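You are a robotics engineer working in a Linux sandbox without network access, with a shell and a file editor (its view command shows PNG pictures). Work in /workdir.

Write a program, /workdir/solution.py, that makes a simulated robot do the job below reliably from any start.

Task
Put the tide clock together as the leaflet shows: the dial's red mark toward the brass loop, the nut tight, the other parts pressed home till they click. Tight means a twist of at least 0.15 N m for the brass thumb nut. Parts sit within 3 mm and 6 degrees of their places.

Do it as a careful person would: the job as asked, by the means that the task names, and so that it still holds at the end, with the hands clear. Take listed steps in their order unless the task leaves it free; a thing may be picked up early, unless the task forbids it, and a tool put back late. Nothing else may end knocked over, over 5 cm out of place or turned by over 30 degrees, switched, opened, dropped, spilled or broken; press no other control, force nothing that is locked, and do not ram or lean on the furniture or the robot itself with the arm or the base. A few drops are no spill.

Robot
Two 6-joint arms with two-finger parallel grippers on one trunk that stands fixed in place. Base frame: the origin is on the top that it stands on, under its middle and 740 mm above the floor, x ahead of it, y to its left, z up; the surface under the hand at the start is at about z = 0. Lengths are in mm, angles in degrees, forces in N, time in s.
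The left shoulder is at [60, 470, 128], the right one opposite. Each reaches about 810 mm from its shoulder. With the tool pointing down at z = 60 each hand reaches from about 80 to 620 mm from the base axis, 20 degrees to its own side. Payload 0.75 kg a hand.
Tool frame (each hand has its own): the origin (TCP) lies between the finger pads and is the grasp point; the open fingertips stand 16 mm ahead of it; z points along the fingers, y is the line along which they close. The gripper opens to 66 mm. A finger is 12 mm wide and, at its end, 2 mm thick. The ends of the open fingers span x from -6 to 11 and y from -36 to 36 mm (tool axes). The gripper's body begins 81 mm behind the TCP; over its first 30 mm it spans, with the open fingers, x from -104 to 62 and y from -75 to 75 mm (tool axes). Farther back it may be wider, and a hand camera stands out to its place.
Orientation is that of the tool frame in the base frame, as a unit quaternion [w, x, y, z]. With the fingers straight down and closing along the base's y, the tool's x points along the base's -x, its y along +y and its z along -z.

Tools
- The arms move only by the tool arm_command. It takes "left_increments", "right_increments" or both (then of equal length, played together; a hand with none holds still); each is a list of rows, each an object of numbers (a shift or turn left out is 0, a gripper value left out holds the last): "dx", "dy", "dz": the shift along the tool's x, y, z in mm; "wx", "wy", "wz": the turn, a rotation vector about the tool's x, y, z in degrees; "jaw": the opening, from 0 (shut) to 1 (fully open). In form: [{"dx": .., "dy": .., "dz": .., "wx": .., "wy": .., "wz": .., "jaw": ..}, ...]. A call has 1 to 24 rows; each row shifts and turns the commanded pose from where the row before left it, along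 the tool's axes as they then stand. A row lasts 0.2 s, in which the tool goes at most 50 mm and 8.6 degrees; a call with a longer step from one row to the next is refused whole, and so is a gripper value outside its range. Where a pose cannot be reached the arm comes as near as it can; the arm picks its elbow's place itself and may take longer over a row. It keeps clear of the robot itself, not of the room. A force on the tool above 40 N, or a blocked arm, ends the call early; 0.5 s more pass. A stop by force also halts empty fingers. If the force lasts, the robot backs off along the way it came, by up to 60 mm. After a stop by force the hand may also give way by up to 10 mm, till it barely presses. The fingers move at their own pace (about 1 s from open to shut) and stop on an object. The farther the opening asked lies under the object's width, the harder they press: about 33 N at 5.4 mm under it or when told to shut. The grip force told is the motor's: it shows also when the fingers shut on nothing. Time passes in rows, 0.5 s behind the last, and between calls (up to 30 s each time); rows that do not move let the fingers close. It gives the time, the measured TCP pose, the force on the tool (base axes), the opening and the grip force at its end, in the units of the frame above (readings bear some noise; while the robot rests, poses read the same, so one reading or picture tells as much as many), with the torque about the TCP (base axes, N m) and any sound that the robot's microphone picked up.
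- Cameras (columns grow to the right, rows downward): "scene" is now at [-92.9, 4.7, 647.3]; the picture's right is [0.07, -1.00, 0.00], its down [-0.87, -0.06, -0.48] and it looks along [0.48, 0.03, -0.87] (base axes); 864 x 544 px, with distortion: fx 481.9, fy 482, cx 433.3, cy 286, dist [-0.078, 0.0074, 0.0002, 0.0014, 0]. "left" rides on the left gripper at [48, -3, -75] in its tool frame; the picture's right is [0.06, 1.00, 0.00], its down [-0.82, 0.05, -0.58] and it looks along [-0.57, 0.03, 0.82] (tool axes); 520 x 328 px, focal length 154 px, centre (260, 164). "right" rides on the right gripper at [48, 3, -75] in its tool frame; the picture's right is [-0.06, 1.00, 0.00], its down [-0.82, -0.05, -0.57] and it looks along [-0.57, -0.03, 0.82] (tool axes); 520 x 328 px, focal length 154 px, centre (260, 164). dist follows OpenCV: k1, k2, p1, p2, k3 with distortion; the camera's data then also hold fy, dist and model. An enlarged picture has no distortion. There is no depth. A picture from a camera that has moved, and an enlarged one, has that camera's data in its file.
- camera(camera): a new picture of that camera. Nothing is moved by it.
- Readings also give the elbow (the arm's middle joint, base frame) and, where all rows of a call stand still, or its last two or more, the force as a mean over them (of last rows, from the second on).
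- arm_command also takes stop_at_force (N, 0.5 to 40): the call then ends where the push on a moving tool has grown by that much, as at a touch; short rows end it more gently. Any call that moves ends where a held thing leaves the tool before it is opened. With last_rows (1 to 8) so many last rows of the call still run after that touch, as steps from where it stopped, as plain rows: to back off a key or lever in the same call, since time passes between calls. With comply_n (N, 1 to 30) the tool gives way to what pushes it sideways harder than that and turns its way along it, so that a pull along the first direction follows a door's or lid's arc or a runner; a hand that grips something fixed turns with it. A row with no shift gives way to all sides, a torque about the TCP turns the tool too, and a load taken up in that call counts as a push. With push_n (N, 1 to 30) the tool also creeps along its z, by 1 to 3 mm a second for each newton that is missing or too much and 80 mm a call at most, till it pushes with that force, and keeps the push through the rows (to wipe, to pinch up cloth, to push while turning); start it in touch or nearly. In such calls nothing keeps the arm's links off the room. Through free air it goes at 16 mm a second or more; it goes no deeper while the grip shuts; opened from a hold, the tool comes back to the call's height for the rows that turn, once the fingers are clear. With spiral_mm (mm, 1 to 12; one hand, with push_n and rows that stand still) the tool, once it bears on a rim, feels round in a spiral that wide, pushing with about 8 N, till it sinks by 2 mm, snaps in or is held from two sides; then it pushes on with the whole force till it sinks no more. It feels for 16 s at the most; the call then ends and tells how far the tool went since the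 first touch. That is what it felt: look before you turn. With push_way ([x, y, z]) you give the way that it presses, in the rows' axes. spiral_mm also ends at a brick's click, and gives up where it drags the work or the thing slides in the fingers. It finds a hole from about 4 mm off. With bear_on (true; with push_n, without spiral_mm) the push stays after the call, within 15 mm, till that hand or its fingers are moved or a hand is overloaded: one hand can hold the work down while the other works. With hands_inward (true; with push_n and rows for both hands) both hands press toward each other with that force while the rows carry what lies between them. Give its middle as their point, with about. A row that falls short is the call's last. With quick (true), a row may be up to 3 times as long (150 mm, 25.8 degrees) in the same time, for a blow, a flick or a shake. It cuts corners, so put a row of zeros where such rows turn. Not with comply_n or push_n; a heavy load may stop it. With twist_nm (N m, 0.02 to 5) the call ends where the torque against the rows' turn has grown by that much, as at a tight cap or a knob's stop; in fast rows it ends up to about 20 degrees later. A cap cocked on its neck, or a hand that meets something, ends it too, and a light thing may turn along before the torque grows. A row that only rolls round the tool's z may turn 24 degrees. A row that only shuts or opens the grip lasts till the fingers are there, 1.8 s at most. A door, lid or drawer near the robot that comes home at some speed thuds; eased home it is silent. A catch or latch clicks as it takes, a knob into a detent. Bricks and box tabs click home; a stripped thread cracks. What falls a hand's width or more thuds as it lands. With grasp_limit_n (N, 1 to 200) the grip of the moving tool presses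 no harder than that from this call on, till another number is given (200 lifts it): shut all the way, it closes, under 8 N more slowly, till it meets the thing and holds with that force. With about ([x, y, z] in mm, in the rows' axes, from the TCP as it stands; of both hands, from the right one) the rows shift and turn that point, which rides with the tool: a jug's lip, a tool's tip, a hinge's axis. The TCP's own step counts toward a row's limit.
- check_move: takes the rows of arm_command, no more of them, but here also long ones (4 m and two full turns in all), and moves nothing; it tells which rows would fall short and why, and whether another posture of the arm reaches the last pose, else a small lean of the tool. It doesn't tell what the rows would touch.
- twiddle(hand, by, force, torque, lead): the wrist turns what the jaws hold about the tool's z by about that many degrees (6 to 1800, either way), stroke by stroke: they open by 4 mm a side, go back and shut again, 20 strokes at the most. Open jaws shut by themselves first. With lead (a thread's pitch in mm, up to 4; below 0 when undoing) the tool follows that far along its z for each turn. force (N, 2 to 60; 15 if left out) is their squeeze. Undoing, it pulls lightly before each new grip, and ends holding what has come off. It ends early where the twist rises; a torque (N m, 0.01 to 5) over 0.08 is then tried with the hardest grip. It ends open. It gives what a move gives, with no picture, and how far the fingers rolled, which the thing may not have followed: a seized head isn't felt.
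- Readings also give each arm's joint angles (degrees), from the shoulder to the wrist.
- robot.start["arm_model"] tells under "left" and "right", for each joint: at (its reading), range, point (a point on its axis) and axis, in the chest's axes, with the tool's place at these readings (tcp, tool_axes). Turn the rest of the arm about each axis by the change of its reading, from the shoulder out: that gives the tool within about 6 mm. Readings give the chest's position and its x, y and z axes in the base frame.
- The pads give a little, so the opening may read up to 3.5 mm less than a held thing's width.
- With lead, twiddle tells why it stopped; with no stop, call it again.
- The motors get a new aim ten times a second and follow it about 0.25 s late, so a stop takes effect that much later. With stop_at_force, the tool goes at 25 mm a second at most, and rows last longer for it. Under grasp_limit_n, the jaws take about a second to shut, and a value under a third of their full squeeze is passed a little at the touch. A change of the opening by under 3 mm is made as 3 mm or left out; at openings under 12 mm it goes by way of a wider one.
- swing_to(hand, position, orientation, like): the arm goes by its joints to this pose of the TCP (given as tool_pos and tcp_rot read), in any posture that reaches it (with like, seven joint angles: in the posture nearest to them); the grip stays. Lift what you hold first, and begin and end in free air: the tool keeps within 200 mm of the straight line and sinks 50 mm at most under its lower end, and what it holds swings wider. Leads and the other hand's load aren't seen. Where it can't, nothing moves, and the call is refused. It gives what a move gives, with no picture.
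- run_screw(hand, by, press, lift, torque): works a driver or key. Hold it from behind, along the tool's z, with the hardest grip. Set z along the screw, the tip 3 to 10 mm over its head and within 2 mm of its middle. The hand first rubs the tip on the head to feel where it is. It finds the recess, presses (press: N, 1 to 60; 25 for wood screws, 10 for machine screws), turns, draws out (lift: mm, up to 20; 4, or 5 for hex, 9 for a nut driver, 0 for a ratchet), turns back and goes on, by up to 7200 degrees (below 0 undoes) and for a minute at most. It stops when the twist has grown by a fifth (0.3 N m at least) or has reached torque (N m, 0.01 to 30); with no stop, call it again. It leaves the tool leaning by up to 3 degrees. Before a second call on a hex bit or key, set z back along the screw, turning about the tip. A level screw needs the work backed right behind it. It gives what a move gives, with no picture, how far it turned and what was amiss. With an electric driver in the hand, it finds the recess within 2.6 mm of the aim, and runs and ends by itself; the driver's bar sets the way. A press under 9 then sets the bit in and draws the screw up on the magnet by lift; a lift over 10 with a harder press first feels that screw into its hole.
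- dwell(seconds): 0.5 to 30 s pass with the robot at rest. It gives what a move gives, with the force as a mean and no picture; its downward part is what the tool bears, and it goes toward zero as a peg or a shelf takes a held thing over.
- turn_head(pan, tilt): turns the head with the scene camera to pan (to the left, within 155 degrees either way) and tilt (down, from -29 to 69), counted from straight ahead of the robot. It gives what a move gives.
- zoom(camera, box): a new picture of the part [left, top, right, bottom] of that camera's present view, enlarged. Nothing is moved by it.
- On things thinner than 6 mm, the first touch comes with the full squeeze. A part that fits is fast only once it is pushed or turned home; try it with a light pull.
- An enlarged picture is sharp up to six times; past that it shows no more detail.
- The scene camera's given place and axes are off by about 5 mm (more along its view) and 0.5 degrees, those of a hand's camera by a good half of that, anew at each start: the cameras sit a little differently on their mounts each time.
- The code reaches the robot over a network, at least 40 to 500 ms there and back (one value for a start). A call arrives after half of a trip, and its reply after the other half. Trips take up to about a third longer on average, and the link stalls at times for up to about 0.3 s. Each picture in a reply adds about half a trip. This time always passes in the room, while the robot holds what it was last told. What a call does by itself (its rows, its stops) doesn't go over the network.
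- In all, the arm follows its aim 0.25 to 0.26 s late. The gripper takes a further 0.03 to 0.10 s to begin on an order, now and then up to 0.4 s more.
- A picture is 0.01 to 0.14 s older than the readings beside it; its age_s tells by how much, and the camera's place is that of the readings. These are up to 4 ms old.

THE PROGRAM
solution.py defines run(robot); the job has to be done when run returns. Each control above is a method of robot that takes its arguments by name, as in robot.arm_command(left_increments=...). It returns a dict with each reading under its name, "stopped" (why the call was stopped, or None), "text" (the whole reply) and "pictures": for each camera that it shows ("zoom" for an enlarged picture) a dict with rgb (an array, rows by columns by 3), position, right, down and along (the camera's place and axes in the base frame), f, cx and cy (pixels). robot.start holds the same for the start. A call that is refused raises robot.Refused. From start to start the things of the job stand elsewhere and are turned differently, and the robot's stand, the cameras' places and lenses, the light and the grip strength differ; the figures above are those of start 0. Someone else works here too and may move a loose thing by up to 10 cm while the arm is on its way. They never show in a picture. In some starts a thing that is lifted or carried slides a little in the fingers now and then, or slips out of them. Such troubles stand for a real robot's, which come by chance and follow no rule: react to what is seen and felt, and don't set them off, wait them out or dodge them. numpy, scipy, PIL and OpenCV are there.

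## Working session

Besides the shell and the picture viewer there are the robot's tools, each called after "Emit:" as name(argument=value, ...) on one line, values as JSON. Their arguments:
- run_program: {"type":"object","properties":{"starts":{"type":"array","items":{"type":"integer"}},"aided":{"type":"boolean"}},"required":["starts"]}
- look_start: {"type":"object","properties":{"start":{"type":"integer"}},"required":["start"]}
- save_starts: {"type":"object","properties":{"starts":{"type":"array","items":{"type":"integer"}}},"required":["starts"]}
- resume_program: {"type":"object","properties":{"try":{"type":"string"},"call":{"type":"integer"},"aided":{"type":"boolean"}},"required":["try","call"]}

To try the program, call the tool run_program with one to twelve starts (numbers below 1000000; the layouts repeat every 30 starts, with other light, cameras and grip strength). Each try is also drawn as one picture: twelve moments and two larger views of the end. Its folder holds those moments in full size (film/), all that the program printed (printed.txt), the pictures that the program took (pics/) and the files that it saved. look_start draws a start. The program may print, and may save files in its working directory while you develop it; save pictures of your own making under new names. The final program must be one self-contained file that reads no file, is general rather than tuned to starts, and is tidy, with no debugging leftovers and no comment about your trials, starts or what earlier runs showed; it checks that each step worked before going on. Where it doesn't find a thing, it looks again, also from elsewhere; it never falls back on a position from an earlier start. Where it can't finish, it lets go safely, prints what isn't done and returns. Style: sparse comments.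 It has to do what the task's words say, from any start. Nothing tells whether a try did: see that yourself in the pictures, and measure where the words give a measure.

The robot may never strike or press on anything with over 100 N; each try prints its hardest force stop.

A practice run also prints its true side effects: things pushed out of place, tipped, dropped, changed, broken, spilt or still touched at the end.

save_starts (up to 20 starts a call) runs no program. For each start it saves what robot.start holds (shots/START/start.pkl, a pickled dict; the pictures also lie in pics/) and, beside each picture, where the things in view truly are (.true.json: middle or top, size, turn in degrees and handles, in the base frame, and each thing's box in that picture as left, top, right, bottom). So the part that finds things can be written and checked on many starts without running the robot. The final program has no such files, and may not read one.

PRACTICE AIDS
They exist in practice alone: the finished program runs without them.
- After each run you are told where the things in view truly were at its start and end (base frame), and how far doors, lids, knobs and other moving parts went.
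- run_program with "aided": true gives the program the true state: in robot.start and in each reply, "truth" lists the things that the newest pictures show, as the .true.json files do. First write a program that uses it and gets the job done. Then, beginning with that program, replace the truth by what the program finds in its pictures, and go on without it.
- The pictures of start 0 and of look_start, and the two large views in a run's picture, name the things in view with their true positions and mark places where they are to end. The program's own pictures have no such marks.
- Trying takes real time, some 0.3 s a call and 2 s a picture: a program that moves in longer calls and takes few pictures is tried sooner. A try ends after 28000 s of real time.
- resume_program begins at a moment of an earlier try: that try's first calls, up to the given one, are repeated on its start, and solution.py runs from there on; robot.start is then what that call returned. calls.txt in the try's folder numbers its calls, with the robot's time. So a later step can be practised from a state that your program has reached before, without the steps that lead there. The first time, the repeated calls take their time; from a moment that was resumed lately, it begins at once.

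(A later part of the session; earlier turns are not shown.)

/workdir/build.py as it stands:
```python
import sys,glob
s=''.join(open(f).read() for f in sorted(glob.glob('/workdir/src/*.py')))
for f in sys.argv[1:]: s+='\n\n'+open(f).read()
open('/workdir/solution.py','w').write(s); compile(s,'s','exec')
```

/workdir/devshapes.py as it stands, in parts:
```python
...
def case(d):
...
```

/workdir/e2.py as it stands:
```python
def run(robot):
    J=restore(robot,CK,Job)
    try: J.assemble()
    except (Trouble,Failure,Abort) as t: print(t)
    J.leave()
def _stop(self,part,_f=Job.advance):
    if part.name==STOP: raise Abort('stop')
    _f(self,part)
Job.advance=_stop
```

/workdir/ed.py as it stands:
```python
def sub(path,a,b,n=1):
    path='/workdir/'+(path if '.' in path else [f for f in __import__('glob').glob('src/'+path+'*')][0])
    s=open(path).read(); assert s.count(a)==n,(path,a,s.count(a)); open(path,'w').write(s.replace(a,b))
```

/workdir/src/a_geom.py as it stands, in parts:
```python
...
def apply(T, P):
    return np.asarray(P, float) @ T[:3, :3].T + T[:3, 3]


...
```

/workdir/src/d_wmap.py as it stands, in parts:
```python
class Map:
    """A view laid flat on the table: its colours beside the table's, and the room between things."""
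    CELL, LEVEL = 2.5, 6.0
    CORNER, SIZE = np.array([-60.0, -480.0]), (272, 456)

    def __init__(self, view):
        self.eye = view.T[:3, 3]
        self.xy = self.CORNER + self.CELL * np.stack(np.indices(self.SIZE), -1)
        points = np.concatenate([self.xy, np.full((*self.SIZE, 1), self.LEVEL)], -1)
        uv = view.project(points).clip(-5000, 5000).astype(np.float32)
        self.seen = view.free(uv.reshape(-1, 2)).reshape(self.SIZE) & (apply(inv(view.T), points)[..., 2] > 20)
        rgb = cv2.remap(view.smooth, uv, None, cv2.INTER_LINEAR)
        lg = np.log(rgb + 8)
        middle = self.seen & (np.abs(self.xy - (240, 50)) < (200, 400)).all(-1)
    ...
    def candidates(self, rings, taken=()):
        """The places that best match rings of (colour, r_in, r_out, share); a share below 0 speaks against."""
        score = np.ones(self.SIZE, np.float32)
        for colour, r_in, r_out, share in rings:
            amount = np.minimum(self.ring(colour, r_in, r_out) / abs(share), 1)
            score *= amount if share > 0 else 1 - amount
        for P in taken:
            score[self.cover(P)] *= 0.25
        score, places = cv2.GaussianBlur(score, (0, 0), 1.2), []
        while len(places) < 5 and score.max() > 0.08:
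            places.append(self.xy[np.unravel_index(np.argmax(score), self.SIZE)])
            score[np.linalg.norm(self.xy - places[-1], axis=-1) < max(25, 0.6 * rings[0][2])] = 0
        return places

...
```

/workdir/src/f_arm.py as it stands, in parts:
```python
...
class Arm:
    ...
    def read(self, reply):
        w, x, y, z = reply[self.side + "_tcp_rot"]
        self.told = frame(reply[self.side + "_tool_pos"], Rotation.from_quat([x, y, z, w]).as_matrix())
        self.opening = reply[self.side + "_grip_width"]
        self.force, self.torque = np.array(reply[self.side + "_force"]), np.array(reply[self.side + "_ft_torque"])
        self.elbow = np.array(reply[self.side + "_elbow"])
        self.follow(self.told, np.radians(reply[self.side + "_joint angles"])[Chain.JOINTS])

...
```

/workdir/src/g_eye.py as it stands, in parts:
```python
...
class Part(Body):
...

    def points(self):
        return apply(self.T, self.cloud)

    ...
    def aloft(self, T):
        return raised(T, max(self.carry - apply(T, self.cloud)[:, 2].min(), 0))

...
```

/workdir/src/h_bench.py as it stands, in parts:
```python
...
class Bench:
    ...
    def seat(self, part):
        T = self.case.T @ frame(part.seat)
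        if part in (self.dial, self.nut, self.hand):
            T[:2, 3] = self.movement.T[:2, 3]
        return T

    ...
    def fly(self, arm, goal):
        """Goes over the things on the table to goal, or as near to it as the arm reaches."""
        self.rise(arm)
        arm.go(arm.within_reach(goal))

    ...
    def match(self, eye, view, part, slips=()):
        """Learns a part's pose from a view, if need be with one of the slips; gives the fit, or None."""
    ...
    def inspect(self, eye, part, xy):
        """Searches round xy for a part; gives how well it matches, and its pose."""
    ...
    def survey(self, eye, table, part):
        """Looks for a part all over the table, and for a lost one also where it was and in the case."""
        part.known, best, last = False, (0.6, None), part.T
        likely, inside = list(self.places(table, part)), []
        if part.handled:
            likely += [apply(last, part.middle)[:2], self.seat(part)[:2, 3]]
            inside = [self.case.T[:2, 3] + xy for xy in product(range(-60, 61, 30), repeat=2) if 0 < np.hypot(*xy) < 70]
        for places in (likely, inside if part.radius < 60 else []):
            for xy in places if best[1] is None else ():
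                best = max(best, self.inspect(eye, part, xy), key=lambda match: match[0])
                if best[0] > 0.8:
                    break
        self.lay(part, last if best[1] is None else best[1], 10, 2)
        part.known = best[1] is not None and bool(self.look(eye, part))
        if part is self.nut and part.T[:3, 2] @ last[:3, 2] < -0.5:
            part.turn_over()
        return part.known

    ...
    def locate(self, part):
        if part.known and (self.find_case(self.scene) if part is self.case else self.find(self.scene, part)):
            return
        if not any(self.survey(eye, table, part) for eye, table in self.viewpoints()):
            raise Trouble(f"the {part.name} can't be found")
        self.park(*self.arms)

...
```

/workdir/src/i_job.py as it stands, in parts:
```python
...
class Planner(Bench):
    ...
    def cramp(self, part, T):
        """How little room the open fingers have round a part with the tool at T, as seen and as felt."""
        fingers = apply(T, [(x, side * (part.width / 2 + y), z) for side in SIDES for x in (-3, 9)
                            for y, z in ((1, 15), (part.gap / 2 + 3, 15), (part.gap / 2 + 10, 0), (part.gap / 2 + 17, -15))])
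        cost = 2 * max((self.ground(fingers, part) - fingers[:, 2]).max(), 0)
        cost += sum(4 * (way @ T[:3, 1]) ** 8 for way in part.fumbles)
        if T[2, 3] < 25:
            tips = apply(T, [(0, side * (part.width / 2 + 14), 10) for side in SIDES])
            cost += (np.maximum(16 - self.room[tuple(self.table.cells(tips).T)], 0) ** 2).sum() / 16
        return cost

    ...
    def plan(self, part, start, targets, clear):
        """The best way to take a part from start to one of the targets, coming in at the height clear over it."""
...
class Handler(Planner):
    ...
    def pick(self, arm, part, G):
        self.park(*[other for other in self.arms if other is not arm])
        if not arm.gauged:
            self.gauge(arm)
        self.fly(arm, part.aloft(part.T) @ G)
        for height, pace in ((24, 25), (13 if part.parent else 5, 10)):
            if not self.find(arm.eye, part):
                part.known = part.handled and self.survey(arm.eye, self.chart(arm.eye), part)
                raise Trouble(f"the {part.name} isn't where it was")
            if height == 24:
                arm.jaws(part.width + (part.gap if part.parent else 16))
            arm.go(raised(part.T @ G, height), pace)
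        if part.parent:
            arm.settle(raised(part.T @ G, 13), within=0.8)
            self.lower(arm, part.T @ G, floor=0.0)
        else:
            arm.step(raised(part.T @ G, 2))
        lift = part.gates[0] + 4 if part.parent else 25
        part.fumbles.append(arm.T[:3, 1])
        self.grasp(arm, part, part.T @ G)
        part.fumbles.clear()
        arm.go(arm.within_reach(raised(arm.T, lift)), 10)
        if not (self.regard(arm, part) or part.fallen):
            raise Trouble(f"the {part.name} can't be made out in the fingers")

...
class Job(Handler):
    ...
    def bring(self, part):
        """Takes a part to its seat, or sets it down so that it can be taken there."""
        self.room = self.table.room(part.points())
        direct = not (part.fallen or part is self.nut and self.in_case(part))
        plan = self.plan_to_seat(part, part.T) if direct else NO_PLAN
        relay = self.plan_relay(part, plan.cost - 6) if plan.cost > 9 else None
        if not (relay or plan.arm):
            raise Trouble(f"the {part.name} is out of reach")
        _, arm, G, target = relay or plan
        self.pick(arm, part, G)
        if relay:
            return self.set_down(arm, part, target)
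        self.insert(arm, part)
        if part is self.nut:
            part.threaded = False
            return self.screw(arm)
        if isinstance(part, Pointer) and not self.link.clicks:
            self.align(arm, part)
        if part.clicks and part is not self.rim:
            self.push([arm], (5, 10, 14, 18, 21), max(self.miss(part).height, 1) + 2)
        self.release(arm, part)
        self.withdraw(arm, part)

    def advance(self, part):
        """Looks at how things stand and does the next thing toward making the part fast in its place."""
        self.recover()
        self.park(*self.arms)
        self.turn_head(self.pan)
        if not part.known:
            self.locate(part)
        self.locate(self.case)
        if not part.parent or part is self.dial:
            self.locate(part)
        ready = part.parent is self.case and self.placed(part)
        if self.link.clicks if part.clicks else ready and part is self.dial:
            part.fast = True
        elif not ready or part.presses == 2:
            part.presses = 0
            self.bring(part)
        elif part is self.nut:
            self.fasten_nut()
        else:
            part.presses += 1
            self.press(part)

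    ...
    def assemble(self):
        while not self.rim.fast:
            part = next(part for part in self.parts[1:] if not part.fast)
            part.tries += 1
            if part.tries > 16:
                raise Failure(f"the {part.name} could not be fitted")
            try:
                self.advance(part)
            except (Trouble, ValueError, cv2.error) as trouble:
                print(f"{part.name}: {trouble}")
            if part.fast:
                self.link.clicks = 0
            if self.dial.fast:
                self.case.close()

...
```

View /workdir/v/a.png

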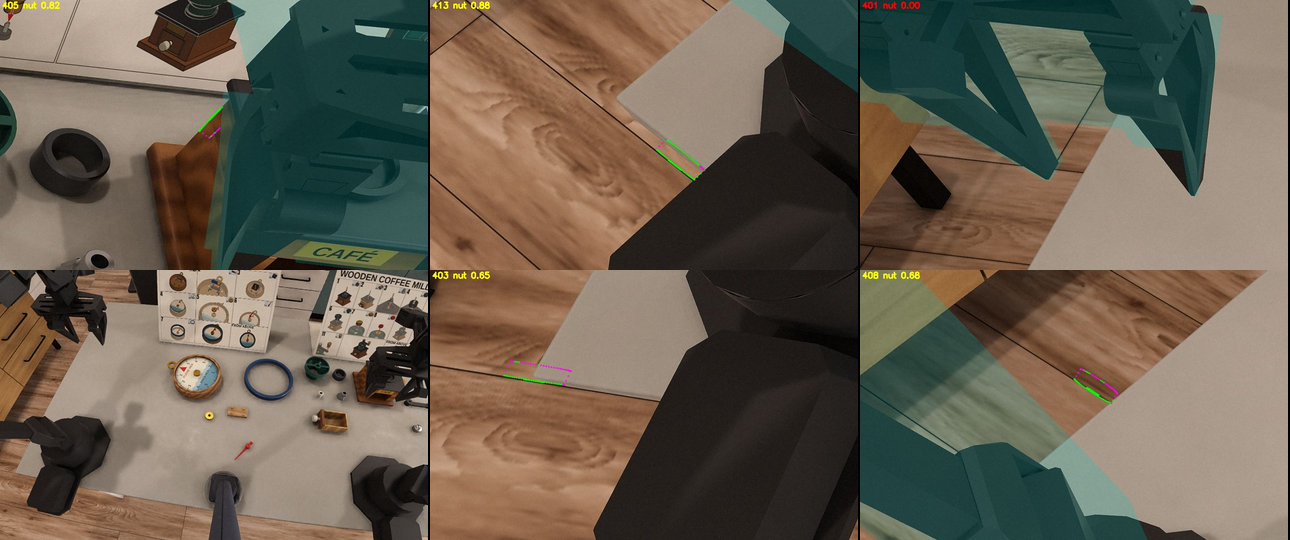

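```bash
cd /workdir && awk '/INJECTED drop/{f=1} f' runs/045_start167/log.txt | awk '/===== movement/{exit} 1' | grep -v "check_move\|CHECKP\|probe BAD" | cut -c1-140 | awk '/step/{s++; last=$0; next} /plan/{p=$0; next} {if(p) print p; p=""; if(s) print "   ("s" steps) " last; s=0; print}' | grep -v "scene dial\|locate\|held True\|left case\|##\|=====" | head -64
```

```text
cell: INJECTED drop at [308. -49.  79.]
    look 23 scene cell sup 0.89 mark 0.73 n 82 chi 0 [0.1 0.4 -0.0 | 0.3 0.2 0.6] at [315.7 -33.7   7. ] -53.8 tilt 0 probe 
    look 24 scene cell sup 0.89 mark 0.73 n 82 chi 0 [-0.2 -0.0 0.1 | -0.2 -0.1 -0.1] at [315.5 -33.7   7.1] -53.9 tilt 0  
    look 25 scene case sup 0.94 mark 0.97 n 394 chi 0 [0.0 -0.0 0.0 | 0.0 -0.0 0.0] at [387.7  35.    0. ] -94.0 tilt 0  
    plan cell [316. -34.] -> [142.  90.] cost 51.2 left lean 0 0 twists [-5, 1] span 407
    look 26 left cell sup 0.91 mark 1.00 n 82 chi 5 [0.5 -0.5 -1.8 | -0.8 -0.2 -0.3] at [316.  -34.2   5.3] -54.2 tilt 1  
    look 27 left cell sup 0.87 mark 0.92 n 82 chi 3 [-0.2 -0.5 0.2 | 0.1 -0.0 0.1] at [316.3 -34.3   5.7] -54.1 tilt 1  
   (12 steps)       step 80 l [-4.4 -4.5 10.9 | -1.0 -0.4 -0.1] z 28.4 F [-4.3 -2.1 15.6]
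    grasp cell 19.4 [-4.4 -4.5 10.9 | -1.0 -0.4 -0.1]
cell: the fingers don't get round the cell
    look 28 scene case sup 0.26 mark 0.41 n 394 chi 6 [0.1 0.0 0.1 | -0.0 -0.0 0.0] at [387.8  35.    0.1] -94.0 tilt 0  BAD
    look 29 scene case sup 0.95 mark 0.94 n 394 chi 0 [0.9 1.1 0.0 | 0.0 -0.0 -0.2] at [388.6  36.1   0. ] -94.2 tilt 0  
    plan cell [317. -33.] -> [142.  90.] cost 59.0 right lean 9 10 twists [-74, -5] span 543
    look 30 right rim sup 0.95 mark 0.95 n 154 chi 3 [8.1 1.3 -1.0 | -1.6 -1.0 0.9] at [ 406.  -179.4   -1. ] 1.0 tilt 2  
    look 31 right rim sup 0.99 mark 0.99 n 158 chi 1 [-0.4 0.3 0.2 | 0.2 0.1 -0.3] at [ 399.  -178.4    0.2] -0.3 tilt 0  
    look 32 right rim sup 0.95 mark 0.95 n 139 chi 1 [-0.4 0.2 -0.1 | 0.0 -0.0 -0.9] at [ 398.9 -178.6   -0.1] -0.8 tilt 0  
    look 33 right cell sup 0.90 mark 0.69 n 81 chi 4 [-1.0 -1.3 0.3 | -0.3 0.1 0.1] at [317.1 -32.3   5.9] -54.2 tilt 1  
    look 34 right cell sup 0.85 mark 0.88 n 81 chi 6 [0.6 -0.5 0.2 | -1.0 1.0 -0.1] at [319.6 -31.5   5.9] -54.1 tilt 2  
   (9 steps)       step 108 r [0.9 1.4 22.7 | 1.1 -0.5 0.4] z 41.4 F [ -6.3 -13.3  26. ]
    grasp cell 17.2 [0.9 1.4 22.7 | 1.1 -0.5 0.4]
cell: the fingers don't get round the cell
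    look 35 scene case sup 0.93 mark 0.91 n 394 chi 22 [0.5 0.5 0.1 | -0.0 -0.0 -0.1] at [390.8  38.7   0.1] -93.9 tilt 0  
    plan cell [320. -30.] -> [142.  90.] cost 66.3 right lean 17 18 twists [-80, -5] span 513
    look 36 right cell sup 0.93 mark 0.92 n 81 chi 3 [0.3 -0.6 0.2 | -0.2 0.1 0.0] at [319.9 -31.1   6. ] -54.1 tilt 2  
    look 37 right cell sup 0.84 mark 1.00 n 81 chi 2 [-0.0 -0.0 0.5 | -0.2 0.2 -0.0] at [319.8 -30.5   6.3] -54.1 tilt 2  
   (8 steps)       step 127 r [0.1 0.5 17.8 | 0.8 -0.1 0.5] z 37.2 F [ -6.2 -13.   23.5]
    grasp cell 17.2 [0.1 0.5 17.8 | 0.8 -0.1 0.5]
cell: the fingers don't get round the cell
    look 38 scene case sup 0.49 mark 0.85 n 394 chi 12 [0.4 0.1 0.1 | -0.0 -0.0 0.0] at [391.4  38.9   0.1] -93.8 tilt 0  BAD
    look 39 scene case sup 0.95 mark 0.94 n 394 chi 0 [0.8 0.9 -0.0 | 0.0 -0.0 -0.3] at [391.8  39.8   0. ] -94.1 tilt 0  
    plan cell [320. -29.] -> [142.  90.] cost 70.5 right lean 17 18 twists [-79, -4] span 513
    look 40 right cell sup 0.96 mark 0.92 n 81 chi 12 [-0.1 -1.6 0.1 | -0.2 0.2 0.3] at [320.3 -30.6   5.9] -54.2 tilt 2  
    look 41 right cell sup 0.84 mark 1.00 n 81 chi 3 [-0.1 -0.4 0.2 | -0.1 0.1 0.0] at [320.8 -29.6   5.9] -54.2 tilt 2  
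   (9 steps)       step 148 r [0.4 2.1 16.4 | 1.3 -0.5 0.2] z 35.7 F [-5.1 -8.8 19.6]
    grasp cell 17.6 [0.4 2.1 16.4 | 1.3 -0.5 0.2]
cell: the fingers don't get round the cell
    look 42 scene case sup 0.21 mark 0.15 n 394 chi 0 [0.0 -0.0 0.0 | 0.0 -0.0 -0.0] at [392.1  39.9   0. ] -93.9 tilt 0  BAD
    look 43 scene case sup 0.95 mark 0.97 n 394 chi 0 [2.2 2.5 -0.0 | 0.0 0.0 -0.3] at [394.2  42.4   0. ] -94.2 tilt 0  
    plan cell [323. -26.] -> [142.  90.] cost 89.1 right lean 17 18 twists [-79, -4] span 513
    look 44 right cell sup 0.86 mark 0.92 n 81 chi 71 [-1.8 -3.6 -0.2 | -0.5 0.3 0.3] at [320.9 -29.9   5.6] -54.2 tilt 3  BAD
    look 45 right cell sup 0.88 mark 0.88 n 81 chi 1 [-1.8 -4.2 0.5 | -0.3 -0.2 0.9] at [320.9 -30.4   6.3] -53.6 tilt 3  
    look 46 right cell sup 0.91 mark 1.00 n 81 chi 2 [-0.2 0.2 0.1 | 0.7 -1.0 -0.1] at [320.7 -30.2   6.4] -53.7 tilt 2  
   (5 steps)       step 166 r [-0.1 0.4 7.6 | 0.2 -0.0 -0.1] z 27.5 F [-3.3 -5.7 13.2]
    grasp cell 17.6 [-0.1 0.4 7.6 | 0.2 -0.0 -0.1]
cell: the fingers don't get round the cell
    look 47 scene case sup 0.88 mark 0.88 n 394 chi 40 [0.7 0.7 0.1 | -0.0 -0.0 0.1] at [394.9  43.1   0.1] -94.2 tilt 0  BAD
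    look 48 scene case sup 0.94 mark 0.88 n 394 chi 0 [0.9 1.0 -0.0 | 0.0 -0.0 -0.1] at [395.1  43.5   0. ] -94.3 tilt 0  
    plan cell [322. -29.] -> [142.  90.] cost 71.1 right lean 17 18 twists [100, 105] span 549
    look 49 right cell sup 0.94 mark 0.92 n 81 chi 6 [-0.7 -1.1 0.1 | 0.2 -0.3 -0.1] at [320.9 -30.3   6.4] -53.9 tilt 2  
    look 50 right cell sup 0.94 mark 1.00 n 81 chi 1 [-0.2 -0.1 -0.2 | 0.2 -0.3 -0.1] at [321.1 -29.8   6.2] -53.9 tilt 1  
   (12 steps)       step 190 r [-1.5 -0.3 3.3 | -0.6 0.4 0.1] z 23.1 F [-5.9 -7.9  6.7]
    grasp cell 18.5 [-1.5 -0.3 3.3 | -0.6 0.4 0.1]
cell: the fingers don't get round the cell
    look 51 scene case sup 0.93 mark 0.94 n 394 chi 18 [0.4 0.5 0.0 | -0.0 -0.0 -0.0] at [395.4  44.    0.1] -94.3 tilt 0  
    plan cell [321. -30.] -> [142.  90.] cost 73.5 right lean 17 18 twists [-80, -5] span 513
    look 52 right cell sup 0.84 mark 0.88 n 81 chi 65 [3.2 2.2 0.1 | 0.4 -0.6 -0.1] at [324.5 -27.4   6.4] -54.0 tilt 2  BAD
    look 53 right cell sup 0.95 mark 0.88 n 81 chi 1 [3.3 2.0 0.5 | -0.0 -0.0 -0.3] at [324.6 -27.6   6.8] -54.2 tilt 1  
    look 54 right cell sup 0.89 mark 0.96 n 81 chi 1 [0.3 0.1 -0.3 | 0.2 -0.2 -0.0] at [324.8 -27.5   6.5] -54.3 tilt 1  
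   (8 steps)       step 210 r [-0.3 1.4 15.6 | 0.9 -0.3 0.3] z 35.8 F [-5.3 -7.7 21.2]
    grasp cell 17.6 [-0.3 1.4 15.6 | 0.9 -0.3 0.3]
cell: the fingers don't get round the cell
    look 55 scene case sup 0.89 mark 0.94 n 394 chi 17 [0.3 0.3 0.1 | -0.0 -0.0 0.0] at [395.6  44.    0.1] -94.3 tilt 0  
    plan cell [325. -28.] -> [142.  90.] cost 80.0 left lean 1 0 twists [-3, 1] span 407
    look 56 left cell sup 0.89 mark 1.00 n 81 chi 7 [0.3 -1.0 -0.7 | -0.1 0.1 0.0] at [325.  -28.5   5.9] -54.2 tilt 1  
```

```bash
cd /workdir && cat > /tmp/p.py <<'EOF'
exec(open('ed.py').read())
sub('d_w','''        score = np.ones(self.SIZE, np.float32)
''','''        score = ((self.xy > self.REACH[0]) & (self.xy < self.REACH[1])).all(-1).astype(np.float32)
''')
sub('d_w','''(272, 456)
''','''(272, 456)
    REACH = (0, -420), (580, 580)
''')
sub('h_','''        part.known, best, last = False, (0.6, None), part.T
        likely, inside = list(self.places(table, part)), []
        if part.handled:
            likely += [apply(last, part.middle)[:2], self.seat(part)[:2, 3]]
            inside = [self.case.T[:2, 3] + xy for xy in product(range(-60, 61, 30), repeat=2) if 0 < np.hypot(*xy) < 70]
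        for places in (likely, inside if part.radius < 60 else []):
            for xy in places if best[1] is None else ():
                best = max(best, self.inspect(eye, part, xy), key=lambda match: match[0])
                if best[0] > 0.8:
                    break
''','''        part.known, best, last = False, (0.6, None), part.T
        likely, inside, there = list(self.places(table, part)), [], apply(last, part.middle)[:2]
        if part.handled:
            likely = sorted(likely + [there, self.seat(part)[:2, 3]], key=lambda xy: np.linalg.norm(xy - there))
            inside = [self.case.T[:2, 3] + xy for xy in product(range(-60, 61, 30), repeat=2) if 0 < np.hypot(*xy) < 70]
        for places in (likely, inside if part.radius < 60 else []):
            for xy in places if best[0] < 0.7 else ():
                score, T = self.inspect(eye, part, xy)
                score -= part.handled * np.linalg.norm(xy - there) / 3000 + 0.05 * min(len(part.failed_at(xy)), 3)
                best = max(best, (score, T), key=lambda match: match[0])
                if best[0] > 0.8:
                    break
''')
sub('g_','''    def points(self):
''','''    def failed_at(self, xy):
        """The tool's poses in the failed tries to take it at about xy."""
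        return [T for T in self.fumbles if np.linalg.norm(T[:2, 3] - xy) < self.radius + 15]

    def points(self):
''')
sub('i_','''sum(4 * (way @ T[:3, 1]) ** 8 for way in part.fumbles)''','''sum(4 * (failed[:3, 1] @ T[:3, 1]) ** 8 for failed in part.failed_at(part.T[:2, 3]))''')
sub('i_','''        part.fumbles.append(arm.T[:3, 1])
''','')
sub('i_','''        self.fly(arm, part.aloft(part.T) @ G)
        for height''','''        part.fumbles.append(part.T @ G)
        self.fly(arm, part.aloft(part.T) @ G)
        for height''')
sub('i_','''        if not (relay or plan.arm):
''','''        if not (relay or plan.arm):
            part.fumbles.append(part.T)
''')
sub('i_','''        if not part.known:
            self.locate(part)
''','''        part.known &= len(part.fumbles) % 3 < 2
        if not part.known:
            self.locate(part)
''')
sub('i_','part.tries > 16','part.tries > 24')
EOF
python3 /tmp/p.py; grep -n "CHECKPOINT nut2" runs/045_start159/log.txt; cat > e4.py <<'EOF'
CK='/workdir/runs/045_start159/ck_nut2.pkl'; STOP='hand'
EOF
python3 build.py dbg.py e2.py e4.py
```

```text
631:CHECKPOINT nut2 call 370
```

```bash
cd /workdir && ls && wc -l src/*.py && cat e2.py e4.py && diff -r old/src_v8 src
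```

```text
build.py
dbg.py
dev.py
devmore.py
devshapes.py
dim.pkl
dv.py
e1.py
e2.py
e3.py
e4.py
e5.py
ed.py
fits0.pkl
fits1.pkl
fits2.pkl
h9.py
inj.py
kin.py
lib0.py
mont.py
obs9.pkl
off.py
old
pics
plot.py
rep.py
runs
s.sh
s2.sh
shots
solution.py
src
st.py
st2.py
st3.py
st4.py
start0
t1.py
t10.py
t2.py
t3.py
t4.py
t5.py
t6.py
t7.py
t9.py
tune.py
v
x.py
   77 src/a_geom.py
  102 src/b_shape.py
  127 src/c_parts.py
  163 src/d_view.py
   69 src/d_wmap.py
   83 src/e_belief.py
  270 src/f_arm.py
  212 src/g_eye.py
  257 src/h_bench.py
  481 src/i_job.py
 1841 total
def run(robot):
    J=restore(robot,CK,Job)
    try: J.assemble()
    except (Trouble,Failure,Abort) as t: print(t)
    J.leave()
def _stop(self,part,_f=Job.advance):
    if part.name==STOP: raise Abort('stop')
    _f(self,part)
Job.advance=_stop
CK='/workdir/runs/045_start159/ck_nut2.pkl'; STOP='hand'
diff -r old/src_v8/d_wmap.py src/d_wmap.py
6a7
>     REACH = (0, -420), (580, 580)
51c52
<         score = np.ones(self.SIZE, np.float32)
---
>         score = ((self.xy > self.REACH[0]) & (self.xy < self.REACH[1])).all(-1).astype(np.float32)
diff -r old/src_v8/g_eye.py src/g_eye.py
92a93,96
>     def failed_at(self, xy):
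>         """The tool's poses in the failed tries to take it at about xy."""
>         return [T for T in self.fumbles if np.linalg.norm(T[:2, 3] - xy) < self.radius + 15]
> 
diff -r old/src_v8/h_bench.py src/h_bench.py
208c208
<         likely, inside = list(self.places(table, part)), []
---
>         likely, inside, there = list(self.places(table, part)), [], apply(last, part.middle)[:2]
210c210
<             likely += [apply(last, part.middle)[:2], self.seat(part)[:2, 3]]
---
>             likely = sorted(likely + [there, self.seat(part)[:2, 3]], key=lambda xy: np.linalg.norm(xy - there))
213,214c213,216
<             for xy in places if best[1] is None else ():
<                 best = max(best, self.inspect(eye, part, xy), key=lambda match: match[0])
---
>             for xy in places if best[0] < 0.7 else ():
>                 score, T = self.inspect(eye, part, xy)
>                 score -= part.handled * np.linalg.norm(xy - there) / 3000 + 0.05 * min(len(part.failed_at(xy)), 3)
>                 best = max(best, (score, T), key=lambda match: match[0])
diff -r old/src_v8/i_job.py src/i_job.py
42c42
<         cost += sum(4 * (way @ T[:3, 1]) ** 8 for way in part.fumbles)
---
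>         cost += sum(4 * (failed[:3, 1] @ T[:3, 1]) ** 8 for failed in part.failed_at(part.T[:2, 3]))
136a137
>         part.fumbles.append(part.T @ G)
151d151
<         part.fumbles.append(arm.T[:3, 1])
397a398
>             part.fumbles.append(part.T)
418a420
>         part.known &= len(part.fumbles) % 3 < 2
448c450
<             if part.tries > 16:
---
>             if part.tries > 24:
```

Emit:
resume_program(try="045_start159", call=370)

```text
start 159: the program ran to its end; ended at 959 s after 245 calls; force stops 0; side effects: none; picture: runs/046_start159/film.png
truly, at the start (base frame, mm): tide clock case middle [373.0, 153.0, 21.0], turned -16.0 degrees; tide dial middle [373.0, 387.0, 6.0], turned 61.0 degrees; clock cell middle [162.0, 47.0, 7.0], turned -109.0 degrees; clock movement middle [157.0, 256.0, 23.0], turned 138.0 degrees; brass thumb nut middle [228.0, 74.0, 4.0], turned -28.0 degrees; red clock hand middle [128.0, -46.0, 6.0], turned 53.0 degrees; blue clock rim middle [403.0, -111.0, 9.0], turned -172.0 degrees; cell cradle middle [255.0, -15.0, 7.0], turned -90.0 degrees; white sleeve middle [360.0, -290.0, 11.0], turned -90.0 degrees; green hopper middle [455.0, -275.0, 25.0], turned -90.0 degrees; grounds tray middle [260.0, -309.0, 19.0], turned -180.0 degrees; cone burr middle [370.0, -370.0, 13.0], turned -90.0 degrees; ring burr middle [460.0, -370.0, 10.0], turned -90.0 degrees; leaflet middle [622.0, 112.0, 133.0], turned -90.0 degrees; table mill box middle [420.0, -490.0, 95.0], turned -90.0 degrees
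truly, at the end (base frame, mm): tide clock case middle [369.0, 156.0, 21.0], turned -17.0 degrees; tide dial middle [365.0, 141.0, 35.0], turned -17.0 degrees; clock cell middle [379.0, 190.0, 20.0], turned -18.0 degrees; clock movement middle [364.0, 142.0, 35.0], turned 163.0 degrees; brass thumb nut middle [364.0, 142.0, 45.0], turned -178.0 degrees; red clock hand middle [128.0, -46.0, 6.0], turned 53.0 degrees; blue clock rim middle [403.0, -111.0, 9.0], turned -172.0 degrees; grounds tray middle [260.0, -309.0, 19.0], turned -180.0 degrees; white sleeve middle [360.0, -290.0, 11.0], turned -90.0 degrees; cone burr middle [370.0, -370.0, 13.0], turned -90.0 degrees; green hopper middle [455.0, -275.0, 25.0], turned -90.0 degrees; table mill box middle [420.0, -490.0, 95.0], turned -90.0 degrees; ring burr middle [460.0, -370.0, 10.0], turned -90.0 degrees; cell cradle middle [255.0, -15.0, 7.0], turned -90.0 degrees
undone ['hand', 'rim']
```

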